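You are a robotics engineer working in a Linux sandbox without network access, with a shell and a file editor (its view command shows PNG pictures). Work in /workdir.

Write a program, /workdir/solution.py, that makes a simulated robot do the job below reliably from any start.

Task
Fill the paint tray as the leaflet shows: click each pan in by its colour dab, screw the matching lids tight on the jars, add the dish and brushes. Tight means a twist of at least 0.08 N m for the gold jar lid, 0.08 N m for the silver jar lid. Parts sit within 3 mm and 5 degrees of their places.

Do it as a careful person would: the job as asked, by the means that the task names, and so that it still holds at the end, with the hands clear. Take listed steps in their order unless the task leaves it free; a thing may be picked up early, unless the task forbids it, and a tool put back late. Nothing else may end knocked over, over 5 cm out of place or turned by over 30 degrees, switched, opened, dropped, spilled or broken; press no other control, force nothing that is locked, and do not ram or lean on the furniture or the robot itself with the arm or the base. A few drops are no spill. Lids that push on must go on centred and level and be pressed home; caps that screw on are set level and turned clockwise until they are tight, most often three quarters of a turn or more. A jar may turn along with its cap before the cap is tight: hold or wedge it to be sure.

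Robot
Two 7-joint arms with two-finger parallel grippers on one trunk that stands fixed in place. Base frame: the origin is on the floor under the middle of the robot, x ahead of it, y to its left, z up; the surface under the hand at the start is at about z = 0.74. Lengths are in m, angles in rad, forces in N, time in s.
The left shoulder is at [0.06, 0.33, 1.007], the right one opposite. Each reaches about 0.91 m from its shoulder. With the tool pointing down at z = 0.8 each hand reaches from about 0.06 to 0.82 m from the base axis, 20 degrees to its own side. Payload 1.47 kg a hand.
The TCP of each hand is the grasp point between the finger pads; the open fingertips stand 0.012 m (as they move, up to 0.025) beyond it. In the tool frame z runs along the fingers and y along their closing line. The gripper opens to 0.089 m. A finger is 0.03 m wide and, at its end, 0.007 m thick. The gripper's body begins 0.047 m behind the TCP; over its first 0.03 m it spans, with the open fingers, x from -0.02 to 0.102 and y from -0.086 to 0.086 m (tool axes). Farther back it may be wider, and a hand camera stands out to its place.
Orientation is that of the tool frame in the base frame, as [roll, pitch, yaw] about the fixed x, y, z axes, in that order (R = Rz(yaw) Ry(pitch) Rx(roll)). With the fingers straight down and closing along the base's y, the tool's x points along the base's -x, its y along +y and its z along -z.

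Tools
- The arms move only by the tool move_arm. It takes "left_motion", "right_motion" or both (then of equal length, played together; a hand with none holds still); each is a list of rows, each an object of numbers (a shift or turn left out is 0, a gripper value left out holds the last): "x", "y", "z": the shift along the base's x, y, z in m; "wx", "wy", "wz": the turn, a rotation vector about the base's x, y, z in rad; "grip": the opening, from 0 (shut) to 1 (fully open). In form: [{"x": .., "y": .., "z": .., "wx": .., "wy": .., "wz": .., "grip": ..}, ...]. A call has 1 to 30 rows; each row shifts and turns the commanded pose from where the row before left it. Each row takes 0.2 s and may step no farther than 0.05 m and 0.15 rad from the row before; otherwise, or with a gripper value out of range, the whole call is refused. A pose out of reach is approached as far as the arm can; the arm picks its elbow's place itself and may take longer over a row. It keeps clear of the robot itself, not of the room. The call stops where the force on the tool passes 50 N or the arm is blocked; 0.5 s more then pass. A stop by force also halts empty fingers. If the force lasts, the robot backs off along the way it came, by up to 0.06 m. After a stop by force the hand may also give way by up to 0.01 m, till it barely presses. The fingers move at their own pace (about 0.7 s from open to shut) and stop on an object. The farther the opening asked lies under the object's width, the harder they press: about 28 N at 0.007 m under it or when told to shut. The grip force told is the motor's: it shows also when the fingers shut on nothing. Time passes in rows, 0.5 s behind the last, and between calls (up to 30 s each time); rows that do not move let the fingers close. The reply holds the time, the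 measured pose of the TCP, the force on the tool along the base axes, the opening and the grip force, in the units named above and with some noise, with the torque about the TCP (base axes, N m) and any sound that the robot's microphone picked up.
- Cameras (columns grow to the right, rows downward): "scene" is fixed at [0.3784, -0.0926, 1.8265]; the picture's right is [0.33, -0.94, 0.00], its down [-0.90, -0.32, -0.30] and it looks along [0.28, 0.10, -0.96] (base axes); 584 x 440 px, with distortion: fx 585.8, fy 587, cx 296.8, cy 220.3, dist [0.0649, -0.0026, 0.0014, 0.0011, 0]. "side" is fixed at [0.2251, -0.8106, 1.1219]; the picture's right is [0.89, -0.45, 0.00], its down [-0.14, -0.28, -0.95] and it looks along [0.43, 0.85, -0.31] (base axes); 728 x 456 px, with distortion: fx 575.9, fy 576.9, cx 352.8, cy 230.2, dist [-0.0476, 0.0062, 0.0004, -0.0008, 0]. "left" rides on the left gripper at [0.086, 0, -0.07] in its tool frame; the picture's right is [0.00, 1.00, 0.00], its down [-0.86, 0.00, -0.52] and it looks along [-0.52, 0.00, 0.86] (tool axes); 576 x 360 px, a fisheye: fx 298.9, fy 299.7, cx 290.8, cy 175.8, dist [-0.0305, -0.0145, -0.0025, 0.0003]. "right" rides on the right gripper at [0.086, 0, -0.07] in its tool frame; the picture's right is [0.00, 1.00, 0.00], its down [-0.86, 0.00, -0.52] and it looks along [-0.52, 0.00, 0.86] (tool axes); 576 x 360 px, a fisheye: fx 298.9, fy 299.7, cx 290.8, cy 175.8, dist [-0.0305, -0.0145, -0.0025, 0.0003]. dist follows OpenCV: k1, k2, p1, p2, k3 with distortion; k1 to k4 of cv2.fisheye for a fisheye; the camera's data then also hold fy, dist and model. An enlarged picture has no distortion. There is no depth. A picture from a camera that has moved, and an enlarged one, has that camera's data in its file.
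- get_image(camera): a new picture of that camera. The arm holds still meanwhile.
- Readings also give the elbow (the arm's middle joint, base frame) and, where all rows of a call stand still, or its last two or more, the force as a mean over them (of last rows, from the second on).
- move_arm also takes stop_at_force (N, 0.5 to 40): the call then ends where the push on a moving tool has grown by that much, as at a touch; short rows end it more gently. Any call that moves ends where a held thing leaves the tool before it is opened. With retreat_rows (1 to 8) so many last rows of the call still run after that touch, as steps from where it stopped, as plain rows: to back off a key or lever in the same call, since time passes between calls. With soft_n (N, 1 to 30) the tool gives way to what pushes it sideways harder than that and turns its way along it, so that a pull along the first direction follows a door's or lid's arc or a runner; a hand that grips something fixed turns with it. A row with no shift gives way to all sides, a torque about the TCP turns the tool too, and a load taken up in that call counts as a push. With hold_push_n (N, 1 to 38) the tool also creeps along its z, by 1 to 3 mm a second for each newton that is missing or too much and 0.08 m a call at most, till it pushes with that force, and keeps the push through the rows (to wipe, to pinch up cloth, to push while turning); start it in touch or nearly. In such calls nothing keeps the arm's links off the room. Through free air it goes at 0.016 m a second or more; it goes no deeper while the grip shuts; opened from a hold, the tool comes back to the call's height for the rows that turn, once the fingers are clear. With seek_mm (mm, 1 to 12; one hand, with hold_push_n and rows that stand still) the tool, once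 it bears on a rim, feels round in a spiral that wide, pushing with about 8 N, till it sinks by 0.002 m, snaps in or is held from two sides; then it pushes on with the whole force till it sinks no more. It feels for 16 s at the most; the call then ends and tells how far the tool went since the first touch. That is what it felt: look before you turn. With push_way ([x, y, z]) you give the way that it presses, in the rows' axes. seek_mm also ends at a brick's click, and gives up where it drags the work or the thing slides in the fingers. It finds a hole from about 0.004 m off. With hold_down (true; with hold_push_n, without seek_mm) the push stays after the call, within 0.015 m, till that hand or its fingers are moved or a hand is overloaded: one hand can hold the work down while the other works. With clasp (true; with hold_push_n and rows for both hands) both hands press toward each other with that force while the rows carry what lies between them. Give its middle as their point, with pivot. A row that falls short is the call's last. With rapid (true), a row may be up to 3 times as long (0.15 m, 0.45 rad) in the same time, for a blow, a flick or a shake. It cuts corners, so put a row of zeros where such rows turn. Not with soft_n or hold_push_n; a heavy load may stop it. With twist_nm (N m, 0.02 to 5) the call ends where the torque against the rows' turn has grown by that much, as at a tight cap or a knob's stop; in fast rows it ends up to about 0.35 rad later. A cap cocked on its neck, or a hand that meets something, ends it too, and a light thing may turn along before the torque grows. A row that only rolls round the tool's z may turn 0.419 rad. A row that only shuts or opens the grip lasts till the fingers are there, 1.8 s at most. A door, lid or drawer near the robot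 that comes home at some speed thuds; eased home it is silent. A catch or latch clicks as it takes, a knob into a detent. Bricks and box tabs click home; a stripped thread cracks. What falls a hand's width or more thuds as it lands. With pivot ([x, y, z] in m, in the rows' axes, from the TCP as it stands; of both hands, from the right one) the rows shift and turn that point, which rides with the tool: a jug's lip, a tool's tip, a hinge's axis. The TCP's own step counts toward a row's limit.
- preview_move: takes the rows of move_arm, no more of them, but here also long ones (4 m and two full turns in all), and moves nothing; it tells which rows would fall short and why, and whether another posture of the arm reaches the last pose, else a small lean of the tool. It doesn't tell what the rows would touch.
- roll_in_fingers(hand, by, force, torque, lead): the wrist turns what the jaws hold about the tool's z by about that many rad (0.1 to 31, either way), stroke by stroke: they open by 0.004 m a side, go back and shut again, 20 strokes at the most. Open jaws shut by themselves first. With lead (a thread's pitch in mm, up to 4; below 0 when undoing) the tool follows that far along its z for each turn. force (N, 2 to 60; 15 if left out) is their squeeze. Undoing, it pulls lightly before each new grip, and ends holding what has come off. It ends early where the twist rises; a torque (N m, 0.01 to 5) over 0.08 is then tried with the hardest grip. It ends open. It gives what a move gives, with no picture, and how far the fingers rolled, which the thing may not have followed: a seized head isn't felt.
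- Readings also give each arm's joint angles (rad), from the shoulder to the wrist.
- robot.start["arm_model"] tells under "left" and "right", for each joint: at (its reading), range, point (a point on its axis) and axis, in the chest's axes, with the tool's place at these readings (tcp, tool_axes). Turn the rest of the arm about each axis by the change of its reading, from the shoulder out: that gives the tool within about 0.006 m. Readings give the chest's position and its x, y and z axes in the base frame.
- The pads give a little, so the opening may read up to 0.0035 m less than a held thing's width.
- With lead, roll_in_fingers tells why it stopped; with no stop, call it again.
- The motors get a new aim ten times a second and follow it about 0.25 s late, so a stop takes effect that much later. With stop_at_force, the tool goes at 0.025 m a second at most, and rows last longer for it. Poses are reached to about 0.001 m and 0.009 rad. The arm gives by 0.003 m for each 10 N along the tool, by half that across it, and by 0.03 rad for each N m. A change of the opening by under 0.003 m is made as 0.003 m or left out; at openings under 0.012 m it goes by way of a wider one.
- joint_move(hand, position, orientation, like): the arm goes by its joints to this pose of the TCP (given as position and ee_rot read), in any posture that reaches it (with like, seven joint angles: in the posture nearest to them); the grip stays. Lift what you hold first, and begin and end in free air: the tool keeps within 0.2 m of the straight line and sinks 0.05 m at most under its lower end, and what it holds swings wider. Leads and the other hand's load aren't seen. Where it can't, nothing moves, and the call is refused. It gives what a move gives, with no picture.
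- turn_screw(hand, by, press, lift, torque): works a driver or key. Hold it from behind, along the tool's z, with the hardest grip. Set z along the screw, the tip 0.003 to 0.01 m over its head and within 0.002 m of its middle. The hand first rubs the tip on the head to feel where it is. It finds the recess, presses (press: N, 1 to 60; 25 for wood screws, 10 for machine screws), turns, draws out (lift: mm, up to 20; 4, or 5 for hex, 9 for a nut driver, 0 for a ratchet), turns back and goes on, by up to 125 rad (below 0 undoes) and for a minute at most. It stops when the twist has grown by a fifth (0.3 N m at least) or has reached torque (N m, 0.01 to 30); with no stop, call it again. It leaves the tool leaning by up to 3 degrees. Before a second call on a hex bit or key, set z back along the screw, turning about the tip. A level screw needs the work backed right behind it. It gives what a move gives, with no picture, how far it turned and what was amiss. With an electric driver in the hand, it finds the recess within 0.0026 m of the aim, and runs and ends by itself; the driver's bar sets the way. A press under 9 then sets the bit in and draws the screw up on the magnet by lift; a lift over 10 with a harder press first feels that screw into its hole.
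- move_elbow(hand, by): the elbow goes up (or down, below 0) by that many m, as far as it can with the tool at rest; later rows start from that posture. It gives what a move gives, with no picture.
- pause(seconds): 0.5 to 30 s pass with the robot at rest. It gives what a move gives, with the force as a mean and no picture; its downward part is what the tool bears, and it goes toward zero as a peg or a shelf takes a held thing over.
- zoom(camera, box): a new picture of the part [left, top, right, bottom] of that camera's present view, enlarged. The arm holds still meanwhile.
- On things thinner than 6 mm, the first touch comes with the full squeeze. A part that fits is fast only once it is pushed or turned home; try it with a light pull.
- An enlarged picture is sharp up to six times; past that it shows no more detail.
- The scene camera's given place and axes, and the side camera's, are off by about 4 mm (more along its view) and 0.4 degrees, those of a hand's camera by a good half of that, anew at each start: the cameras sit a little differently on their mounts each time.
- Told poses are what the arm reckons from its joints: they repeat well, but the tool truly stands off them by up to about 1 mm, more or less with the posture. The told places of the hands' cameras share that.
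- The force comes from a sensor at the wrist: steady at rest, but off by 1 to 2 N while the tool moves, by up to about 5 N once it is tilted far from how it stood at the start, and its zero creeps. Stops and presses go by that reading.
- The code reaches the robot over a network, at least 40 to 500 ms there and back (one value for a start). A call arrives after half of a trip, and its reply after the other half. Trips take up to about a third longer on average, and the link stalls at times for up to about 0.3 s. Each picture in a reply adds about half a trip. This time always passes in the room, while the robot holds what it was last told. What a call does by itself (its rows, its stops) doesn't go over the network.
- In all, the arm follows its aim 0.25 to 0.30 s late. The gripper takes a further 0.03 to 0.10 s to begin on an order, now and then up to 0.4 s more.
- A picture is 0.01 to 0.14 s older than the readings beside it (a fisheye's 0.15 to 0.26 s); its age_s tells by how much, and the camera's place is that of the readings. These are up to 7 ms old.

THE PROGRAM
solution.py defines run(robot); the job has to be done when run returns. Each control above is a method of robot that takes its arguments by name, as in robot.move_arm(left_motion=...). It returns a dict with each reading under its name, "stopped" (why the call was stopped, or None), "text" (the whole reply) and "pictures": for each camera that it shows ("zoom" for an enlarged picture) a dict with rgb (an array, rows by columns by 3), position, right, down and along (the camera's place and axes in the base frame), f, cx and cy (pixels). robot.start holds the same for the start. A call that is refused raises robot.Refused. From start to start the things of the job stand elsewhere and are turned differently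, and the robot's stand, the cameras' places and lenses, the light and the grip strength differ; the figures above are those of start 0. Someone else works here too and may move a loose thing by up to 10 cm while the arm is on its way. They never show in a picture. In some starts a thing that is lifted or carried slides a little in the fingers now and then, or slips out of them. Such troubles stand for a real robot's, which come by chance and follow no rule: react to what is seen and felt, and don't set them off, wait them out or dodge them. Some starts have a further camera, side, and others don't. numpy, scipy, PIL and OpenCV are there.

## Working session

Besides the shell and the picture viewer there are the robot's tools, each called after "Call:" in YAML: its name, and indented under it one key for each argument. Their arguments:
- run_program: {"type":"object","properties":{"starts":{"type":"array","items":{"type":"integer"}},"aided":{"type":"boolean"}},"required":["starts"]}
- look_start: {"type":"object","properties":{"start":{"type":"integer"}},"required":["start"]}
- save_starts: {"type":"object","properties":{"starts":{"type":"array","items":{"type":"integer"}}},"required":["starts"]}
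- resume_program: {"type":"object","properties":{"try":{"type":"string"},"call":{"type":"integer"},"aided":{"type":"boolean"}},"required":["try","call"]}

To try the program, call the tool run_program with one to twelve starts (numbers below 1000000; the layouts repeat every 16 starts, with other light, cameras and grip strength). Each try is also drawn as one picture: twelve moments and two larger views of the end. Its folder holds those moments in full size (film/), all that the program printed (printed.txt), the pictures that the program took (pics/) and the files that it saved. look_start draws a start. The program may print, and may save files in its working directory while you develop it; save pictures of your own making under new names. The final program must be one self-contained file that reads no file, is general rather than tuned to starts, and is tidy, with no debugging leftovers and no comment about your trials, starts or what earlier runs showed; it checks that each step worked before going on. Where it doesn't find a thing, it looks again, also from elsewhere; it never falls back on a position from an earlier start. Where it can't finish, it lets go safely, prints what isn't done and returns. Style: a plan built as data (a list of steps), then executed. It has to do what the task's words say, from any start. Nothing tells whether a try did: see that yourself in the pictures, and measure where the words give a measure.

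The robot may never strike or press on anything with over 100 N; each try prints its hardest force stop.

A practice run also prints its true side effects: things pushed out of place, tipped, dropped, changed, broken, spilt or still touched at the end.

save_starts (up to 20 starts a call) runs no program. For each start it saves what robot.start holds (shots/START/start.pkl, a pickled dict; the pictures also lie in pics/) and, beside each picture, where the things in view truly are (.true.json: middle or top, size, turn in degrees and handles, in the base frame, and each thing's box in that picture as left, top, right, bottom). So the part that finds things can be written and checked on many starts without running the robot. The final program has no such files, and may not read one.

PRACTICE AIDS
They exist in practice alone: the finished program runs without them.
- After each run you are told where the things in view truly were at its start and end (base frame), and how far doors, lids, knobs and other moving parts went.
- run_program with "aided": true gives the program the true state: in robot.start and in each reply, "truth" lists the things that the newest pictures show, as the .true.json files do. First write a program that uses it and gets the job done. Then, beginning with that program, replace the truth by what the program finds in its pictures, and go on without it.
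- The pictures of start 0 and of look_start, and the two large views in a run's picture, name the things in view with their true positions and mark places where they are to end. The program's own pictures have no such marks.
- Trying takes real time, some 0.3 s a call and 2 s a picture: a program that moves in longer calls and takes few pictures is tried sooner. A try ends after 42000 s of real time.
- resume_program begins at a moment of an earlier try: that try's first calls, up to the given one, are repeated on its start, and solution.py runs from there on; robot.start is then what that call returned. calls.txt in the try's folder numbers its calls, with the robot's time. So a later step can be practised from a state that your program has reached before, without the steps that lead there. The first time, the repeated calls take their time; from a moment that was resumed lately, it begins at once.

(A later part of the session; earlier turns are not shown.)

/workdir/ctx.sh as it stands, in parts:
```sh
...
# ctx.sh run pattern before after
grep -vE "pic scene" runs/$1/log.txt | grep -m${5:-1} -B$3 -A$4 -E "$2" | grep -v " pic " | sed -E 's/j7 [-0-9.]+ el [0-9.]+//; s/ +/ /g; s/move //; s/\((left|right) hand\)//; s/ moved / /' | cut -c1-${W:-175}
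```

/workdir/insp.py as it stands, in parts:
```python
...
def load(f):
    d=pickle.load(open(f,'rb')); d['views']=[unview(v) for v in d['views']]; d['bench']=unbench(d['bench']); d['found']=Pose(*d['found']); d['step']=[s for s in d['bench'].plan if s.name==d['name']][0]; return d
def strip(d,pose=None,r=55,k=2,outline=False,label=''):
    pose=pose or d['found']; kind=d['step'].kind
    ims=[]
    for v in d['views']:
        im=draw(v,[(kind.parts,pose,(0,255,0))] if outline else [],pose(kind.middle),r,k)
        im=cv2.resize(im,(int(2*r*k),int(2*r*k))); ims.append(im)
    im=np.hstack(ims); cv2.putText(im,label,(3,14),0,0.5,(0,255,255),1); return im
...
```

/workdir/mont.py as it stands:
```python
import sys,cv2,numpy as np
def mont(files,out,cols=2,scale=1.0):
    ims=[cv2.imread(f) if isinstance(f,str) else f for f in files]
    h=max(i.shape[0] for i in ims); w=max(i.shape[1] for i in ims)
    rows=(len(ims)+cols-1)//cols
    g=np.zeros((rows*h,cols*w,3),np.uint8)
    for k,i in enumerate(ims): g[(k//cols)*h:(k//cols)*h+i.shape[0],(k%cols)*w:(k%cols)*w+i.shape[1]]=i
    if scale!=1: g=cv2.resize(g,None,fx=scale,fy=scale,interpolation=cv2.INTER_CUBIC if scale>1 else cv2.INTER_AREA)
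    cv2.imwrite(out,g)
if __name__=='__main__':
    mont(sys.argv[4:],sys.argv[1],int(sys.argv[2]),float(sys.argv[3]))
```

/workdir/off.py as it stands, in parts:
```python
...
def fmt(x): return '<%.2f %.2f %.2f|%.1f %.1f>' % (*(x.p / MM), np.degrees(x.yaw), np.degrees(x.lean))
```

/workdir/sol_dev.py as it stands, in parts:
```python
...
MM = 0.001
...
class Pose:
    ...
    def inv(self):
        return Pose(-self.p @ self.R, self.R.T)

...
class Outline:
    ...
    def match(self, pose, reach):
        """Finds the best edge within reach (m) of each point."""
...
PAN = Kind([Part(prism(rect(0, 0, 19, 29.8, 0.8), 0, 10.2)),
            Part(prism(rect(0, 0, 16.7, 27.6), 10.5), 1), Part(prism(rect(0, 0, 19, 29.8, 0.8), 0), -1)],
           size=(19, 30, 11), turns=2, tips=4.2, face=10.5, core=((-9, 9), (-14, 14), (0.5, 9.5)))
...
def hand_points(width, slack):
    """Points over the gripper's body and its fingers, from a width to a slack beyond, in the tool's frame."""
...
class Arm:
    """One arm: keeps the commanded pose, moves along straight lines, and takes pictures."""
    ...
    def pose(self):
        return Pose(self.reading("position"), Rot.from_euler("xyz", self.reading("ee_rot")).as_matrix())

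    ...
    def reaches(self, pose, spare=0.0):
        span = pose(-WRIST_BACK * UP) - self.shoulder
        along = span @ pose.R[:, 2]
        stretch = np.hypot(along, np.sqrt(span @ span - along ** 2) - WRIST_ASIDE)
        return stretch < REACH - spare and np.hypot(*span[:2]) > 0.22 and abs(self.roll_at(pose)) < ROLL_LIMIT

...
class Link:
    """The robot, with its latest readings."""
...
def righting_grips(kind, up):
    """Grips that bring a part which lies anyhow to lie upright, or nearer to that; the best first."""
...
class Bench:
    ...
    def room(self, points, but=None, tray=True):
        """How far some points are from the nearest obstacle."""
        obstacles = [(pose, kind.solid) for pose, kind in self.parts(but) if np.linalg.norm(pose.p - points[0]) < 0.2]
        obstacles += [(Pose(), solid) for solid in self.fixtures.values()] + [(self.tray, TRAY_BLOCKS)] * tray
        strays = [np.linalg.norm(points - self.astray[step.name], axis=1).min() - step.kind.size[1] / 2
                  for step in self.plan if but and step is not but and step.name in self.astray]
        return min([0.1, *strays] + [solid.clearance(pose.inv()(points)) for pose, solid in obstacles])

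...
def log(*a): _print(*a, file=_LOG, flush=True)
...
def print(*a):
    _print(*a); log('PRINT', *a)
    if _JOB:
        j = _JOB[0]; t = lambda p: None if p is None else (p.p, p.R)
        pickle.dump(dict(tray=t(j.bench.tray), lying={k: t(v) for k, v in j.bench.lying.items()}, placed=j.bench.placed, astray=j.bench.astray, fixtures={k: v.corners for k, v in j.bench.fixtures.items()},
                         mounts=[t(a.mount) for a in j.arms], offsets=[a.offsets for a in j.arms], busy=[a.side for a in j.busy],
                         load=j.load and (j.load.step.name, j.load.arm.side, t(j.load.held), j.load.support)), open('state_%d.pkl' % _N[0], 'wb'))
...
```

Call:
run_program:
  starts: [49,53,56,58,61,64]

```text
start 49: the program ran to its end; ended at 6264 s after 2528 calls; force stops 0; side effects: none; picture: runs/037_start49/film.png
truly, at the start (base frame, m): paint tray middle [0.576, -0.092, 0.755], turned -89.0 degrees; gold wax jar middle [0.407, -0.388, 0.757], turned 20.0 degrees; silver wax jar middle [0.486, -0.301, 0.757], turned 140.0 degrees; mixing dish middle [0.448, -0.521, 0.748], turned -171.0 degrees; blue paintbrush middle [0.689, -0.39, 0.756], turned -90.0 degrees; blue paintbrush middle [0.731, -0.39, 0.756], turned -90.0 degrees; white paint pan middle [0.735, 0.365, 0.746], turned -77.0 degrees; yellow paint pan middle [0.408, 0.173, 0.746], turned -88.0 degrees; orange paint pan middle [0.741, 0.082, 0.746], turned -92.0 degrees; red paint pan middle [0.613, 0.119, 0.746], turned -120.0 degrees; pink paint pan middle [0.683, 0.191, 0.746], turned 127.0 degrees; purple paint pan middle [0.531, 0.131, 0.746], turned 99.0 degrees; blue paint pan middle [0.754, 0.239, 0.746], turned 34.0 degrees; teal paint pan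 middle [0.548, 0.201, 0.746], turned 25.0 degrees; green paint pan middle [0.734, 0.022, 0.746], turned 5.0 degrees; brown paint pan middle [0.618, 0.424, 0.746], turned -49.0 degrees
truly, at the end (base frame, m): paint tray middle [0.575, -0.091, 0.755], turned -90.0 degrees; gold wax jar middle [0.623, -0.145, 0.773], turned 91.0 degrees; silver wax jar middle [0.623, -0.208, 0.773], turned -180.0 degrees; mixing dish middle [0.535, -0.19, 0.764], turned 90.0 degrees; blue paintbrush middle [0.494, -0.043, 0.768], turned -90.0 degrees; blue paintbrush middle [0.525, -0.043, 0.768], turned -90.0 degrees; white paint pan middle [0.622, 0.031, 0.762], turned -90.0 degrees; yellow paint pan middle [0.622, 0.005, 0.762], turned -90.0 degrees; orange paint pan middle [0.622, -0.021, 0.762], turned -90.0 degrees; red paint pan middle [0.623, -0.047, 0.762], turned 90.0 degrees; pink paint pan middle [0.623, -0.073, 0.762], turned 91.0 degrees; purple paint pan middle [0.623, -0.099, 0.762], turned -90.0 degrees; blue paint pan middle [0.568, 0.031, 0.762], turned 90.0 degrees; teal paint pan middle [0.568, 0.005, 0.762], turned -90.0 degrees; green paint pan middle [0.568, -0.021, 0.762], turned -89.0 degrees; brown paint pan middle [0.569, -0.047, 0.762], turned 91.0 degrees
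white pan: dropped on purpose (tray)
purple pan: dropped on purpose (tray)
brown pan: dropped on purpose (place)
grey pan: the fingers did not close on the grey pan as they should
black pan: dropped on purpose (tray)
black pan: the black pan cannot be brought to its place
black pan: the black pan cannot be brought to its place
black pan: the black pan cannot be brought to its place
black pan: the black pan cannot be brought to its place
black pan: the black pan cannot be brought to its place
gold jar: dropped on purpose (tray)
silver jar: dropped on purpose (place)
gold lid: dropped on purpose (tray)
silver lid: dropped on purpose (tray)
dish: dropped on purpose (tray)
first brush: dropped on purpose (any)
second brush: dropped on purpose (place)
Not done: black pan

start 53: the program ran to its end; ended at 2612 s after 1173 calls; force stops 0; side effects: none; picture: runs/037_start53/film.png
truly, at the start (base frame, m): paint tray middle [0.554, 0.049, 0.755], turned -20.0 degrees; gold wax jar middle [0.516, -0.263, 0.757], turned -162.0 degrees; silver wax jar middle [0.434, -0.175, 0.757], turned -125.0 degrees; mixing dish middle [0.503, -0.361, 0.748], turned 125.0 degrees; blue paintbrush middle [0.689, -0.24, 0.756], turned -90.0 degrees; blue paintbrush middle [0.731, -0.24, 0.756], turned -90.0 degrees; white paint pan middle [0.679, 0.49, 0.746], turned 133.0 degrees; yellow paint pan middle [0.58, 0.427, 0.746], turned -55.0 degrees; orange paint pan middle [0.748, 0.312, 0.746], turned 127.0 degrees; red paint pan middle [0.711, 0.239, 0.746], turned 73.0 degrees; pink paint pan middle [0.828, 0.379, 0.746], turned 169.0 degrees; purple paint pan middle [0.402, 0.272, 0.746], turned 169.0 degrees; blue paint pan middle [0.735, 0.397, 0.746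], turned 164.0 degrees; teal paint pan middle [0.615, 0.235, 0.746], turned -87.0 degrees; green paint pan middle [0.675, 0.332, 0.746], turned -64.0 degrees; brown paint pan middle [0.434, 0.414, 0.746], turned 71.0 degrees
truly, at the end (base frame, m): paint tray middle [0.554, 0.048, 0.755], turned -20.0 degrees; gold wax jar middle [0.623, 0.075, 0.773], turned -109.0 degrees; silver wax jar middle [0.681, 0.053, 0.773], turned 159.0 degrees; mixing dish middle [0.634, -0.022, 0.764], turned 160.0 degrees; blue paintbrush middle [0.492, 0.017, 0.768], turned -20.0 degrees; blue paintbrush middle [0.442, 0.005, 0.772], turned 160.0 degrees; white paint pan middle [0.456, 0.135, 0.762], turned 161.0 degrees; yellow paint pan middle [0.48, 0.126, 0.762], turned -20.0 degrees; orange paint pan middle [0.505, 0.117, 0.762], turned -20.0 degrees; red paint pan middle [0.529, 0.108, 0.762], turned 160.0 degrees; pink paint pan middle [0.554, 0.099, 0.762], turned 160.0 degrees; purple paint pan middle [0.578, 0.091, 0.762], turned 159.0 degrees; blue paint pan middle [0.437, 0.084, 0.762], turned 160.0 degrees; teal paint pan middle [0.462, 0.075, 0.762], turned -20.0 degrees; green paint pan middle [0.486, 0.066, 0.762], turned -20.0 degrees; brown paint pan middle [0.511, 0.057, 0.762], turned -20.0 degrees
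white pan: dropped on purpose (tray)
red pan: the fingers did not close on the red pan as they should
purple pan: dropped on purpose (place)
brown pan: dropped on purpose (tray)
black pan: dropped on purpose (tray)
gold jar: dropped on purpose (tray)
silver jar: dropped on purpose (wall)
gold lid: dropped on purpose (wall)
silver lid: dropped on purpose (tray)
dish: dropped on purpose (tray)
first brush: dropped on purpose (place)
second brush: dropped on purpose (place)
second brush: no hand can get at the second brush
second brush: no hand can get at the second brush
The tray is filled.

start 56: the program ran to its end; ended at 2137 s after 1060 calls; force stops 0; side effects: none; picture: runs/037_start56/film.png
truly, at the start (base frame, m): paint tray middle [0.602, -0.034, 0.755], turned -85.0 degrees; gold wax jar middle [0.501, -0.381, 0.757], turned 178.0 degrees; silver wax jar middle [0.331, -0.098, 0.757], turned -56.0 degrees; mixing dish middle [0.59, -0.464, 0.748], turned -41.0 degrees; blue paintbrush middle [0.689, -0.34, 0.756], turned -90.0 degrees; blue paintbrush middle [0.731, -0.34, 0.756], turned -90.0 degrees; white paint pan middle [0.56, 0.388, 0.746], turned -97.0 degrees; yellow paint pan middle [0.652, 0.326, 0.746], turned -101.0 degrees; orange paint pan middle [0.821, 0.091, 0.746], turned -85.0 degrees; red paint pan middle [0.706, 0.201, 0.746], turned -92.0 degrees; pink paint pan middle [0.737, 0.35, 0.746], turned 65.0 degrees; purple paint pan middle [0.441, 0.04, 0.746], turned -118.0 degrees; blue paint pan middle [0.62, 0.178, 0.746], turned -68.0 degrees; teal paint pan middle [0.476, 0.19, 0.746], turned -106.0 degrees; green paint pan middle [0.762, 0.091, 0.746], turned -174.0 degrees; brown paint pan middle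 [0.538, 0.232, 0.746], turned -16.0 degrees
truly, at the end (base frame, m): paint tray middle [0.637, -0.06, 0.755], turned -89.0 degrees; gold wax jar middle [0.686, -0.115, 0.773], turned -178.0 degrees; silver wax jar middle [0.686, -0.178, 0.773], turned -91.0 degrees; mixing dish middle [0.597, -0.158, 0.764], turned 91.0 degrees; blue paintbrush middle [0.556, -0.012, 0.768], turned -89.0 degrees; blue paintbrush middle [0.587, -0.011, 0.768], turned -89.0 degrees; white paint pan middle [0.684, 0.062, 0.762], turned 91.0 degrees; yellow paint pan middle [0.684, 0.036, 0.762], turned 91.0 degrees; orange paint pan middle [0.684, 0.01, 0.762], turned -89.0 degrees; red paint pan middle [0.685, -0.016, 0.762], turned 90.0 degrees; pink paint pan middle [0.685, -0.042, 0.762], turned 91.0 degrees; purple paint pan middle [0.685, -0.068, 0.762], turned -89.0 degrees; blue paint pan middle [0.63, 0.062, 0.762], turned -89.0 degrees; teal paint pan middle [0.63, 0.036, 0.762], turned -89.0 degrees; green paint pan middle [0.63, 0.01, 0.762], turned 90.0 degrees; brown paint pan middle [0.631, -0.016, 0.762], turned -89.0 degrees
white pan: dropped on purpose (tray)
purple pan: dropped on purpose (tray)
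brown pan: dropped on purpose (place)
black pan: dropped on purpose (tray)
gold jar: dropped on purpose (any)
silver jar: dropped on purpose (place)
gold lid: dropped on purpose (any)
silver lid: dropped on purpose (tray)
dish: dropped on purpose (tray)
first brush: dropped on purpose (any)
second brush: dropped on purpose (place)
The tray is filled.

start 58: the program ran to its end; ended at 1848 s after 917 calls; force stops 0; side effects: none; picture: runs/037_start58/film.png
truly, at the start (base frame, m): paint tray middle [0.627, -0.008, 0.755], turned 8.0 degrees; gold wax jar middle [0.458, -0.331, 0.757], turned -170.0 degrees; silver wax jar middle [0.5, -0.175, 0.757], turned -57.0 degrees; mixing dish middle [0.589, -0.46, 0.748], turned -1.0 degrees; blue paintbrush middle [0.739, -0.29, 0.756], turned -90.0 degrees; blue paintbrush middle [0.781, -0.29, 0.756], turned -90.0 degrees; white paint pan middle [0.61, 0.406, 0.746], turned 50.0 degrees; yellow paint pan middle [0.435, 0.278, 0.746], turned 6.0 degrees; orange paint pan middle [0.734, 0.289, 0.746], turned -14.0 degrees; red paint pan middle [0.714, 0.158, 0.746], turned -148.0 degrees; pink paint pan middle [0.819, 0.378, 0.746], turned 118.0 degrees; purple paint pan middle [0.479, 0.15, 0.746], turned -42.0 degrees; blue paint pan middle [0.696, 0.4, 0.746], turned 143.0 degrees; teal paint pan middle [0.547, 0.252, 0.746], turned 10.0 degrees; green paint pan middle [0.603, 0.16, 0.746], turned 129.0 degrees; brown paint pan middle [0.523, 0.397, 0.746], turned -140.0 degrees
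truly, at the end (base frame, m): paint tray middle [0.532, -0.002, 0.755], turned 8.0 degrees; gold wax jar middle [0.579, 0.054, 0.773], turned -173.0 degrees; silver wax jar middle [0.642, 0.063, 0.773], turned -171.0 degrees; mixing dish middle [0.636, -0.026, 0.764], turned 8.0 degrees; blue paintbrush middle [0.49, -0.058, 0.768], turned 9.0 degrees; blue paintbrush middle [0.495, -0.088, 0.768], turned 8.0 degrees; white paint pan middle [0.405, 0.028, 0.762], turned 9.0 degrees; yellow paint pan middle [0.43, 0.032, 0.762], turned 8.0 degrees; orange paint pan middle [0.456, 0.036, 0.762], turned 9.0 degrees; red paint pan middle [0.482, 0.039, 0.762], turned -172.0 degrees; pink paint pan middle [0.507, 0.043, 0.762], turned 9.0 degrees; purple paint pan middle [0.533, 0.047, 0.762], turned 9.0 degrees; blue paint pan middle [0.413, -0.026, 0.762], turned -172.0 degrees; teal paint pan middle [0.438, -0.022, 0.762], turned 9.0 degrees; green paint pan middle [0.464, -0.018, 0.762], turned -172.0 degrees; brown paint pan middle [0.49, -0.014, 0.762], turned 9.0 degrees
white pan: dropped on purpose (any)
purple pan: dropped on purpose (place)
brown pan: dropped on purpose (tray)
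black pan: dropped on purpose (tray)
black pan: the black pan has slid in the fingers
gold jar: dropped on purpose (place)
silver jar: dropped on purpose (wall)
silver jar: the silver jar has slid in the fingers
gold lid: dropped on purpose (place)
silver lid: dropped on purpose (any)
dish: dropped on purpose (any)
first brush: dropped on purpose (any)
second brush: dropped on purpose (any)
The tray is filled.

start 61: the program ran to its end; ended at 2570 s after 1356 calls; force stops 0; side effects: none; picture: runs/037_start61/film.png
truly, at the start (base frame, m): paint tray middle [0.584, -0.197, 0.755], turned -177.0 degrees; gold wax jar middle [0.394, -0.483, 0.757], turned 123.0 degrees; silver wax jar middle [0.516, -0.377, 0.757], turned 136.0 degrees; mixing dish middle [0.561, -0.567, 0.748], turned 19.0 degrees; blue paintbrush middle [0.689, -0.44, 0.756], turned -90.0 degrees; blue paintbrush middle [0.731, -0.44, 0.756], turned -90.0 degrees; white paint pan middle [0.453, 0.26, 0.746], turned 108.0 degrees; yellow paint pan middle [0.635, 0.093, 0.746], turned -65.0 degrees; orange paint pan middle [0.778, 0.062, 0.746], turned -64.0 degrees; red paint pan middle [0.666, 0.018, 0.746], turned -153.0 degrees; pink paint pan middle [0.533, 0.208, 0.746], turned -142.0 degrees; purple paint pan middle [0.467, -0.04, 0.746], turned -67.0 degrees; blue paint pan middle [0.659, 0.143, 0.746], turned -116.0 degrees; teal paint pan middle [0.462, 0.046, 0.746], turned 138.0 degrees; green paint pan middle [0.717, 0.046, 0.746], turned 96.0 degrees; brown paint pan middle [0.527, 0.308, 0.746], turned -144.0 degrees
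truly, at the end (base frame, m): paint tray middle [0.584, -0.197, 0.755], turned -177.0 degrees; gold wax jar middle [0.532, -0.248, 0.773], turned -177.0 degrees; silver wax jar middle [0.469, -0.251, 0.773], turned 2.0 degrees; mixing dish middle [0.484, -0.162, 0.764], turned 3.0 degrees; blue paintbrush middle [0.632, -0.145, 0.768], turned -177.0 degrees; blue paintbrush middle [0.63, -0.115, 0.768], turned -177.0 degrees; white paint pan middle [0.709, -0.239, 0.762], turned 3.0 degrees; yellow paint pan middle [0.683, -0.24, 0.762], turned 3.0 degrees; orange paint pan middle [0.657, -0.241, 0.762], turned 3.0 degrees; red paint pan middle [0.631, -0.243, 0.762], turned -177.0 degrees; pink paint pan middle [0.605, -0.244, 0.762], turned -177.0 degrees; purple paint pan middle [0.579, -0.245, 0.762], turned -177.0 degrees; blue paint pan middle [0.706, -0.185, 0.762], turned -177.0 degrees; teal paint pan middle [0.68, -0.186, 0.762], turned -177.0 degrees; green paint pan middle [0.654, -0.187, 0.762], turned -177.0 degrees; brown paint pan middle [0.628, -0.189, 0.762], turned -177.0 degrees
white pan: the white pan is not where it was
white pan: dropped on purpose (place)
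purple pan: dropped on purpose (place)
green pan: the green pan has slid in the fingers
brown pan: dropped on purpose (tray)
grey pan: the grey pan has slid in the fingers
black pan: dropped on purpose (tray)
black pan: no hand can get at the black pan
black pan: no hand can get at the black pan
black pan: no hand can get at the black pan
black pan: no hand can get at the black pan
gold jar: dropped on purpose (wall)
silver jar: dropped on purpose (any)
silver jar: it slipped out of the right hand
gold lid: dropped on purpose (place)
silver lid: dropped on purpose (place)
dish: dropped on purpose (place)
dish: the dish has slid in the fingers
first brush: dropped on purpose (place)
second brush: dropped on purpose (place)
The tray is filled.

start 64: the program ran to its end; ended at 2520 s after 1041 calls; force stops 0; side effects: none; picture: runs/037_start64/film.png
truly, at the start (base frame, m): paint tray middle [0.594, 0.064, 0.755], turned -14.0 degrees; gold wax jar middle [0.613, -0.283, 0.757], turned -38.0 degrees; silver wax jar middle [0.561, -0.186, 0.757], turned -102.0 degrees; mixing dish middle [0.619, -0.393, 0.748], turned -113.0 degrees; blue paintbrush middle [0.739, -0.24, 0.756], turned -90.0 degrees; blue paintbrush middle [0.781, -0.24, 0.756], turned -90.0 degrees; white paint pan middle [0.681, 0.463, 0.746], turned 61.0 degrees; yellow paint pan middle [0.606, 0.416, 0.746], turned 44.0 degrees; orange paint pan middle [0.652, 0.339, 0.746], turned 5.0 degrees; red paint pan middle [0.645, 0.233, 0.746], turned 12.0 degrees; pink paint pan middle [0.841, 0.321, 0.746], turned 113.0 degrees; purple paint pan middle [0.487, 0.299, 0.746], turned -77.0 degrees; blue paint pan middle [0.699, 0.293, 0.746], turned 175.0 degrees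; teal paint pan middle [0.576, 0.324, 0.746], turned 56.0 degrees; green paint pan middle [0.724, 0.231, 0.746], turned 59.0 degrees; brown paint pan middle [0.545, 0.384, 0.746], turned -144.0 degrees
truly, at the end (base frame, m): paint tray middle [0.595, 0.065, 0.755], turned -14.0 degrees; gold wax jar middle [0.66, 0.098, 0.773], turned -104.0 degrees; silver wax jar middle [0.721, 0.083, 0.773], turned -13.0 degrees; mixing dish middle [0.68, 0.002, 0.764], turned 166.0 degrees; blue paintbrush middle [0.536, 0.028, 0.768], turned -14.0 degrees; blue paintbrush middle [0.528, -0.002, 0.768], turned -13.0 degrees; white paint pan middle [0.488, 0.141, 0.762], turned -14.0 degrees; yellow paint pan middle [0.513, 0.134, 0.762], turned -14.0 degrees; orange paint pan middle [0.538, 0.128, 0.762], turned -14.0 degrees; red paint pan middle [0.564, 0.122, 0.762], turned -14.0 degrees; pink paint pan middle [0.589, 0.116, 0.762], turned 166.0 degrees; purple paint pan middle [0.614, 0.109, 0.762], turned 166.0 degrees; blue paint pan middle [0.475, 0.088, 0.762], turned 166.0 degrees; teal paint pan middle [0.5, 0.082, 0.762], turned -14.0 degrees; green paint pan middle [0.525, 0.076, 0.762], turned -14.0 degrees; brown paint pan middle [0.55, 0.069, 0.762], turned 166.0 degrees
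white pan: dropped on purpose (tray)
purple pan: dropped on purpose (tray)
brown pan: dropped on purpose (place)
black pan: dropped on purpose (wall)
gold jar: dropped on purpose (tray)
silver jar: dropped on purpose (place)
gold lid: dropped on purpose (tray)
gold lid: joint_move was refused: it found no way there; nothing moved
silver lid: dropped on purpose (any)
dish: dropped on purpose (place)
first brush: dropped on purpose (any)
second brush: dropped on purpose (place)
The tray is filled.
```

```bash
cd /workdir && cat insp.py show.py; awk '/^PERFORM black/{f=1} f' runs/037_start49/log.txt | grep -E "^(inspect|RIGHT|way_to_right|PRINT|RELAY|TAKE|DROP|clues)" | cut -c1-150 | head -40; echo; awk '/^PERFORM second/{f=1} f' runs/037_start53/log.txt | grep -E "^(inspect|RIGHT|way_to_right|PRINT|RELAY|TAKE|DROP|clues|AUDIT|sits)" | cut -c1-150 | uniq -c | head -40; echo;  awk '/^PERFORM black/{f=1} /^PERFORM gold/{f=0} f' runs/037_start61/log.txt | grep -E "^(inspect|RIGHT|way_to_right|PRINT|RELAY|TAKE|DROP|clues)" | cut -c1-150 | head -30; grep -E "SLIDE|tray_shift|find_tray <" runs/037_start58/log.txt | head -8
```

```text
from off import *
import glob
def unview(d):
    data=dict(d['data']); data['rgb']=cv2.imdecode(data['rgb'],1)
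    v=View(data,Pose(),d['blind']); v.camera=Pose(*d['camera']); return v
def unbench(b):
    B=Bench(make_plan(),[]); B.tray=Pose(*b['tray']); B.lying={k:Pose(*v) for k,v in b['lying'].items()}; B.placed=b['placed']; B.astray=b['astray']; B.colours=b['colours']; B.fixtures={k:Solid(v) for k,v in b['fixtures'].items()}; return B
def load(f):
    d=pickle.load(open(f,'rb')); d['views']=[unview(v) for v in d['views']]; d['bench']=unbench(d['bench']); d['found']=Pose(*d['found']); d['step']=[s for s in d['bench'].plan if s.name==d['name']][0]; return d
def strip(d,pose=None,r=55,k=2,outline=False,label=''):
    pose=pose or d['found']; kind=d['step'].kind
    ims=[]
    for v in d['views']:
        im=draw(v,[(kind.parts,pose,(0,255,0))] if outline else [],pose(kind.middle),r,k)
        im=cv2.resize(im,(int(2*r*k),int(2*r*k))); ims.append(im)
    im=np.hstack(ims); cv2.putText(im,label,(3,14),0,0.5,(0,255,255),1); return im
if __name__=='__main__':
    fs=sorted(glob.glob('runs/%s*/insp_*.pkl'%sys.argv[1])); cols=int(sys.argv[2]); r=int(sys.argv[3]); k=float(sys.argv[4])
    ims=[]
    for i in map(int,sys.argv[5:]):
        d=load(fs[i]); ims.append(strip(d,r=r,k=k,label='%d %s %.0f %.1f'%(i,d['name'],np.degrees(d['found'].lean),d['score'])))
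    mont(ims,'v/a.png',cols,1)
from off import *
run=sys.argv[1]; ns=[int(a) for a in sys.argv[3:]]
P=pics(run)
ims=[cv2.resize(np.clip((np.asarray(P[n]['rgb'])[:,:,::-1]/255.)**0.7*255,0,255).astype(np.uint8),(400,400)) for n in ns]
mont(ims,'v/a.png',int(sys.argv[2]),1)
RELAY black pan
TAKE black pan left grip<1.8 -0.0 29.2|180.0 165.7> w30 c1.0 rest
TAKE black pan left grip<3.0 0.0 29.0|0.0 180.0> w30 c0.0 rest
DROP tray
PRINT black pan: dropped on purpose (tray)
clues [[654.0, -1.0], [620.0, -21.0], [564.0, 17.0]] hint [595. -61. 816.]
inspect black pan -> (<644.9 2.0 771.7|-123.4 90.5> 3.0498) [27s]
RIGHT black pan <644.9 2.0 771.7|-123.4 90.5>
way_to_right black pan -> (left grip<0.0 -23.4 12.2|-90.0 89.5> w19 c10.6 rest<6.7 0.0 38.3|0.0 179.5>) 
TAKE black pan left grip<0.0 -23.4 12.2|-90.0 89.5> w19 c10.6 rest<6.7 0.0 38.3|0.0 179.5>
clues [[629.0, 120.0], [564.0, 18.0], [621.0, -19.0]] hint [631. 120. 754.]
inspect black pan -> (<625.9 122.3 753.9|-110.0 90.3> 4.9675) [28s]
RIGHT black pan <625.9 122.3 753.9|-110.0 90.3>
way_to_right black pan -> (left grip<0.0 -12.9 15.4|-90.0 89.7> w19 c10.0 rest<9.9 0.0 27.8|0.0 179.7>) 
TAKE black pan left grip<0.0 -12.9 15.4|-90.0 89.7> w19 c10.0 rest<9.9 0.0 27.8|0.0 179.7>
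clues [[628.0, 120.0], [564.0, 18.0], [621.0, -20.0]] hint [630. 121. 754.]
inspect black pan -> (<624.9 122.7 754.1|-110.4 90.3> 5.4788) [38s]
RIGHT black pan <624.9 122.7 754.1|-110.4 90.3>
way_to_right black pan -> (left grip<0.0 -12.9 15.4|-90.0 89.7> w19 c10.0 rest<9.9 0.0 27.8|0.0 179.7>) 
TAKE black pan left grip<0.0 -12.9 15.4|-90.0 89.7> w19 c10.0 rest<9.9 0.0 27.8|0.0 179.7>
clues [[629.0, 118.0], [564.0, 17.0], [621.0, -20.0]] hint [631. 119. 754.]
inspect black pan -> (<625.6 121.0 753.5|70.0 90.4> 4.7138) [29s]
RIGHT black pan <625.6 121.0 753.5|70.0 90.4>
way_to_right black pan -> (left grip<0.0 12.9 15.3|90.0 89.6> w19 c10.0 rest<9.8 0.0 27.8|0.0 179.6>) 
TAKE black pan left grip<0.0 12.9 15.3|90.0 89.6> w19 c10.0 rest<9.8 0.0 27.8|0.0 179.6>
clues [[629.0, 119.0], [564.0, 17.0], [621.0, -20.0]] hint [631. 120. 753.]
inspect black pan -> (<625.8 122.4 753.6|-110.0 90.4> 5.1441) [33s]
RIGHT black pan <625.8 122.4 753.6|-110.0 90.4>
way_to_right black pan -> (left grip<0.0 -12.9 15.3|-90.0 89.6> w19 c10.0 rest<9.8 0.0 27.8|0.0 179.6>) 
TAKE black pan left grip<0.0 -12.9 15.3|-90.0 89.6> w19 c10.0 rest<9.8 0.0 27.8|0.0 179.6>
clues [[628.0, 118.0], [564.0, 18.0], [621.0, -20.0]] hint [630. 119. 754.]
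inspect black pan -> (<625.2 120.8 754.1|69.2 90.2> 4.7401) [29s]
RIGHT black pan <625.2 120.8 754.1|69.2 90.2>
way_to_right black pan -> (left grip<0.0 12.9 15.4|90.0 89.8> w19 c10.0 rest<9.9 0.0 27.8|0.0 179.8>) 
TAKE black pan left grip<0.0 12.9 15.4|90.0 89.8> w19 c10.0 rest<9.9 0.0 27.8|0.0 179.8>
clues [[627.0, 119.0], [565.0, 19.0], [621.0, -20.0]] hint [630. 120. 754.]
inspect black pan -> (<625.0 121.8 753.9|-110.2 90.3> 4.5690) [27s]
RIGHT black pan <625.0 121.8 753.9|-110.2 90.3>
way_to_right black pan -> (left grip<0.0 -12.9 15.4|-90.0 89.7> w19 c10.0 rest<9.9 0.0 27.8|0.0 179.7>) 
TAKE black pan left grip<0.0 -12.9 15.4|-90.0 89.7> w19 c10.0 rest<9.9 0.0 27.8|0.0 179.7>

      1 TAKE second brush right grip<0.0 0.0 27.3|0.0 180.0> w10 c0.0 rest
      1 DROP place
      1 PRINT second brush: dropped on purpose (place)
      1 clues [[483.0, 130.0], [657.0, 70.0], [492.0, 10.0]] hint [481.  -9. 836.]
      1 inspect second brush -> (<514.6 157.3 757.5|160.8 0.1> -0.1700) [17s]
      1 inspect second brush -> (<628.0 38.2 795.0|169.4 20.6> -0.5112) [23s]
      1 inspect second brush -> (<492.6 16.8 762.7|-20.3 0.2> 0.0681) [22s]
      1 inspect second brush -> (<492.0 17.4 762.6|-20.7 0.5> 0.0657) [25s]
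      1 clues [[497.0, -599.0]] hint [481.  -9. 836.]
      1 inspect second brush -> (<507.2 -603.8 736.7|-0.4 0.2> -0.0242) [24s]
      1 clues [[801.0, 271.0]] hint [481.  -9. 836.]
      1 inspect second brush -> (<817.6 251.2 749.3|-90.7 10.9> 0.6719) [19s]
      1 RIGHT second brush <817.6 251.2 749.3|-90.7 10.9>
      1 PRINT second brush: no hand can get at the second brush
      1 clues [[483.0, 130.0], [657.0, 69.0], [684.0, -608.0]] hint [818. 250. 754.]
      1 inspect second brush -> (<652.8 93.0 780.1|-25.0 6.3> -0.7301) [17s]
      1 inspect second brush -> (<816.7 248.3 740.4|-89.8 0.2> 0.9736) [22s]
      1 inspect second brush -> (<509.0 155.8 760.3|-14.7 5.7> -0.5854) [24s]
      1 RELAY second brush
      1 RIGHT second brush <816.7 248.3 740.0|-89.8 0.0>
      1 PRINT second brush: no hand can get at the second brush
      1 TAKE second brush right grip<0.0 0.0 27.3|180.0 180.0> w10 c0.0 rest
      1 sits_right -> True 
      1 AUDIT
      3 sits_right -> True 
      3 sits_right -> False 
      3 sits_right -> True 
      8 sits_right -> False 
      8 sits_right -> True 
      5 sits_right -> False 
      5 sits_right -> True 
      1 PRINT The tray is filled.

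TAKE black pan right grip<-3.0 0.0 29.0|0.0 180.0> w30 c0.0 rest
DROP tray
PRINT black pan: dropped on purpose (tray)
clues [[585.0, -125.0]] hint [ 576. -192.  817.]
inspect black pan -> (<584.1 -127.9 756.1|18.9 0.6> 4.0267) [38s]
RIGHT black pan <584.1 -127.9 756.1|18.9 0.6>
PRINT black pan: no hand can get at the black pan
clues [[585.0, -125.0]] hint [ 584. -128.  762.]
inspect black pan -> (<584.0 -128.0 755.8|18.9 0.4> 4.0348) [22s]
RIGHT black pan <584.0 -128.0 755.8|18.9 0.4>
PRINT black pan: no hand can get at the black pan
clues [[585.0, -126.0]] hint [ 584. -128.  761.]
inspect black pan -> (<583.4 -128.1 755.3|-161.0 0.6> 2.8391) [32s]
RIGHT black pan <583.4 -128.1 755.3|-161.0 0.6>
PRINT black pan: no hand can get at the black pan
clues [[585.0, -126.0]] hint [ 583. -128.  761.]
inspect black pan -> (<583.9 -128.0 755.7|19.1 0.5> 4.2647) [24s]
RIGHT black pan <583.9 -128.0 755.7|19.1 0.5>
PRINT black pan: no hand can get at the black pan
clues [[585.0, -125.0]] hint [ 584. -128.  761.]
inspect black pan -> (<584.1 -127.7 756.5|19.0 0.2> 4.0881) [24s]
RIGHT black pan <584.1 -127.7 756.5|19.0 0.2>
way_to_right black pan -> (right grip<-6.0 -0.0 30.8|0.0 180.0> w30 c2.1 rest<-6.0 0.0 30.8|0.0 180.0>) [21s]
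TAKE black pan right grip<-6.0 -0.0 30.8|0.0 180.0> w30 c2.1 rest<-6.0 0.0 30.8|0.0 180.0>
clues [[589.0, -40.0]] hint [589. -40. 746.]
inspect black pan -> (<589.7 -40.5 740.2|28.5 0.2> 4.8885) [24s]
TAKE black pan right grip<-3.0 0.0 29.0|0.0 180.0> w30 c0.0 rest
   fit find_tray <636.3 -10.8 756.0|8.1 0.0> moved  0.91
SLIDE_TRAY
tray_shift -> [-0.04  0.    0.  ] 
   fit find_tray <539.4 -5.4 756.0|8.6 0.0> moved  0.95
   fit find_tray <539.4 -5.4 756.0|8.6 0.0> moved  0.95
   fit find_tray <539.7 -5.2 756.0|8.5 0.0> moved  0.93
   fit find_tray <541.1 -4.3 756.0|8.3 0.0> moved  0.94
   fit find_tray <541.1 -4.2 756.0|8.3 0.0> moved  0.93
```

```bash
cd /workdir && awk '/^PERFORM second/{f=1} f' runs/037_start53/log.txt | awk '/no hand can get/{n++} n>=2' | grep -v "pic scene" | sed -E 's/j7 [-0-9.]+ el [0-9.]+//; s/ +/ /g' | cut -c1-150 | head -42; python - <<'E'
import cv2,glob
from mont import mont
fs=sorted(glob.glob('/workdir/runs/037_start53/film/*.png')); print(fs[-3:])
mont([cv2.imread(f) for f in fs[-2:]],'/workdir/v/a.png',2,1)
E
```

```text
PRINT second brush: no hand can get at the second brush
RECOVER
 c1137 2540.4 move l n=3 [0.4803, 0.1249, 0.8548] [1.445 0.003] F [-0.1, -1.7, -0.7] w 0.0889 0.2 
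 c1138 2541.4 move l n=1 [0.4803, 0.1249, 0.8548] [1.445 0.003] F [-0.2, -1.7, -0.8] w 0.0889 0.0 
 c1139 2542.7 move l n=3 [0.4801, 0.1248, 0.8847] [1.445 0.003] F [-0.1, -1.7, -0.9] w 0.0889 0.0 
PERFORM second brush
SURVEY
 c1140 2548.6 move l n=26 [0.221, 0.5212, 1.0747] [-0.495 0.005] F [-0.3, -1.7, -1.1] w 0.0889 0.0 
 fit find_tray <550.3 59.1 756.0|-19.7 0.0> moved 0.58
 c1148 2557.8 move l n=16 [0.5084, 0.0851, 0.9052] [-0.503 0.003] F [-0.4, -1.9, -1.0] w 0.0889 0.0 
 c1149 pic left
 fit find_tray_near <555.2 47.5 756.2|-19.4 0.0> moved 0.78
 fit find_tray_near <555.1 47.6 756.0|-19.4 0.0> moved 0.78
TAKE second brush right grip<0.0 0.0 27.3|180.0 180.0> w10 c0.0 rest
 c1150 2562.5 move l n=16 [0.221, 0.5218, 1.075] [-0.501 0.002] F [-0.5, -1.8, -1.0] w 0.0889 0.1 
 c1151 2567.7 move r n=19 [0.2846, -0.2373, 0.8256] [-0.576 0.006] F [0.3, -0.2, -0.7] w 0.022 0.1 
 c1152 pic right
 fit locate <285.2 -234.3 740.0|146.3 0.0> moved 0.49
 c1153 2569.3 move r n=2 [0.286, -0.2333, 0.8256] [-0.588 0.004] F [0.5, -0.2, -0.6] w 0.022 0.1 
 c1154 2573.3 move r n=15 stop_=4 [0.2853, -0.2338, 0.7671] [-0.588 0.006] F [0.4, -0.1, -0.7] w 0.022 0.1 
 c1155 2574.5 move r n=1 [0.2861, -0.2334, 0.7673] [-0.588 0.004] F [0.4, -0.2, -0.8] w 0.0099 28.1 
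 c1156 pic right
fit_in_hand -> (<1.2 -0.0 27.3|180.0 180.0> 0.5234) 
 c1157 2581.4 move r n=29 [0.4828, -0.0109, 0.8279] [2.801 0.005] F [0.2, -0.1, -1.1] w 0.0099 28.2 
 c1158 pic right
 fit find_tray_near <554.8 47.9 756.4|-19.9 0.0> moved 0.87
 fit find_tray_near <554.9 48.0 756.0|-19.9 0.0> moved 0.83
fit_in_hand -> (<1.2 0.0 27.3|180.0 180.0> 0.4596) 
 c1159 2583.1 move r n=2 [0.4839, -0.0108, 0.828] [2.8 0.005] F [0.3, -0.2, -0.9] w 0.0099 28.6 
 c1160 2585.1 move r n=6 stop_=4 [0.4827, -0.0106, 0.8044] [2.791 0.004] F [0.3, -0.2, -0.9] w 0.0099 28.0 
 c1161 2586.0 move r n=1 stop_=6 [0.4825, -0.0102, 0.8016] [2.791 0.004] F [0.3, -0.1, -0.9] w 0.0099 28.2 
 c1162 2588.5 move r n=10 stop_=6 [0.4826, -0.0103, 0.7909] [2.791 0.005] F [0.2, -0.5, -0.1] w 0.0099 27.5 stop 9 (right hand): FORCE
touch_down <481.9 -10.5 789.6|160.1 180.0> -> 0.0013
 c1163 2589.7 move r n=1 [0.4826, -0.0103, 0.7908] [2.791 0.005] F [0.5, -0.3, -0.8] w 0.0186 0.1 
 c1164 2591.0 move r n=3 [0.4824, -0.011, 0.8208] [2.791 0.005] F [0.3, -0.2, -0.8] w 0.0186 0.1 
 c1165 pic right
 fit find_tray_near <554.6 48.1 756.1|-19.9 0.0> moved 0.87
 fit find_tray_near <554.6 48.1 756.0|-19.9 0.0> moved 0.87
 fit sits_right <482.4 -10.0 762.3|-20.1 0.0> moved <1.7 0.8 0.0|-0.2 0.0> 0.45
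sits_right -> True 
AUDIT
 c1166 2597.5 move r n=26 [0.2191, -0.5189, 1.0766] [0.499 0.004] F [0.5, -0.3, -0.6] w 0.0186 0.0 
['/workdir/runs/037_start53/film/09_2188s.png', '/workdir/runs/037_start53/film/10_2380s.png', '/workdir/runs/037_start53/film/11_2612s.png']
```

View /workdir/v/a.png

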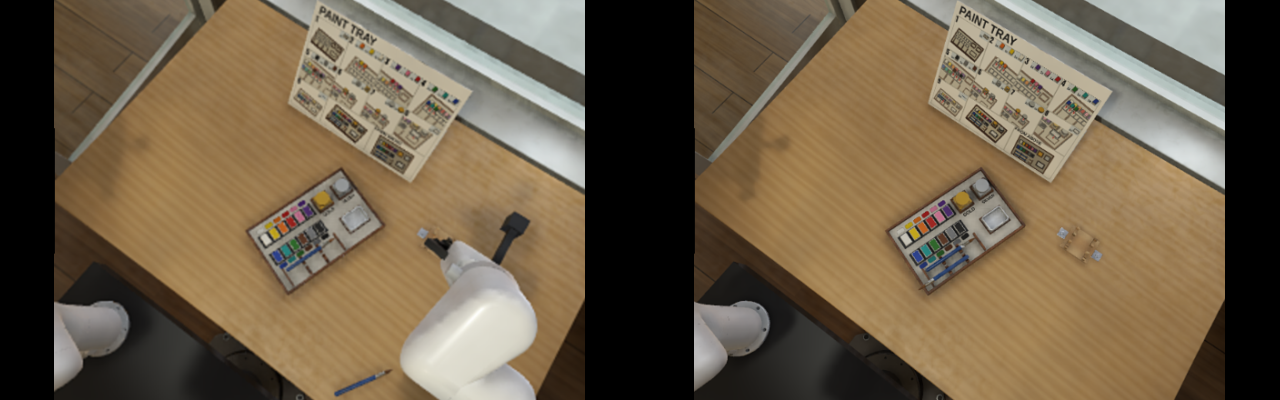

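```bash
cd /workdir && cat > fake.py <<'E'
from insp import *
class FakeRobot:
    def __init__(s,n=0): s.start=pickle.load(open('/workdir/shots/%d/start.pkl'%n,'rb'))
def arms(n=0):
    l=Link(FakeRobot(n)); return [Arm(l,s) for s in('left','right')]
E
cat > t12.py <<'E'
from fake import *
import time,re
fs=[f for f in sorted(glob.glob('runs/037_start61/insp_*.pkl')) if pickle.load(open(f,'rb'))['name']=='black pan']
ims=[]
for f in fs[:5]:
    d=load(f); B=d['bench']; B.arms=arms(13); step=d['step']; pose=d['found']
    print(f,fmt(B.tray.inv()*pose))
    for slack in (3.5,2.5,2.0,1.5):
        best=(-1,None); t=time.time()
        for g in righting_grips(PAN,pose.R[2]):
            if g.cost>8: break
            tool=pose*g.hold
            if any(a.reaches(tool) for a in B.arms):
                r=B.room(tool(hand_points(g.width,slack*MM)),step)
                if r>best[0]: best=(r,g)
        print('  ',slack,'%.1f'%(best[0]/MM),'%.1f'%best[1].cost,fmt(best[1].hold),best[1].width,'%.0fs'%(time.time()-t))
    if len(ims)==0: ims.append(strip(d,r=110,k=1.5))
    if f==fs[1]: break
mont(ims,'v/a.png',1,1)
E
python t12.py; python - <<'E'
import re,glob,collections
d=collections.defaultdict(list)
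for f in glob.glob('/workdir/runs/03[1467]_*/log.txt'):
    cur=''
    for l in open(f):
        if l.startswith('PERFORM'): cur=l.split()[-1]
        if l.startswith('AUDIT'): cur='audit'
        m=re.match(r'\s+fit (locate|sits_right) .* (\d\.\d\d)$',l)
        if m and cur!='audit': d[cur,m[1]].append(float(m[2]))
import numpy as np
for k,v in sorted(d.items()): print(k,len(v),np.percentile(v,[0,1,5,25,50,100]).round(2))
E
```

```text
runs/037_start61/insp_0613.pkl <-3.60 -68.98 0.08|-164.1 0.6>
   3.5 0.7 4.2 <-11.37 -0.00 30.15|0.0 145.1> 0.03 21s
   2.5 1.1 4.2 <-11.37 -0.00 30.15|0.0 145.1> 0.03 22s
   2.0 1.4 5.0 <-13.21 -0.00 29.41|0.0 133.7> 0.03 21s
   1.5 1.4 5.0 <-13.21 -0.00 29.41|0.0 133.7> 0.03 21s
runs/037_start61/insp_0638.pkl <-3.10 -68.94 -0.17|-164.0 0.4>
   3.5 0.5 6.0 <-17.60 -0.00 27.29|0.0 122.4> 0.03 21s
   2.5 1.0 5.0 <-13.12 -0.00 29.44|0.0 133.9> 0.03 20s
   2.0 1.2 5.0 <-13.12 -0.00 29.44|0.0 133.9> 0.03 20s
   1.5 1.3 6.1 <-13.46 -0.00 28.21|0.0 122.4> 0.03 20s
('brush', 'locate') 86 [0.49 0.51 0.57 0.66 0.74 0.97]
('brush', 'sits_right') 71 [0.45 0.53 0.58 0.65 0.71 0.87]
('dish', 'locate') 53 [0.71 0.76 0.82 0.85 0.89 0.95]
('dish', 'sits_right') 37 [0.64 0.64 0.66 0.74 0.82 0.92]
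('jar', 'locate') 104 [0.06 0.1  0.8  0.85 0.89 0.95]
('jar', 'sits_right') 72 [0.75 0.75 0.76 0.8  0.84 0.97]
('lid', 'locate') 104 [0.64 0.65 0.71 0.8  0.88 0.98]
('lid', 'sits_right') 76 [0.43 0.46 0.57 0.65 0.7  0.85]
('pan', 'locate') 608 [0.   0.26 0.76 0.83 0.85 1.  ]
('pan', 'sits_right') 455 [0.38 0.46 0.55 0.69 0.77 1.  ]
```

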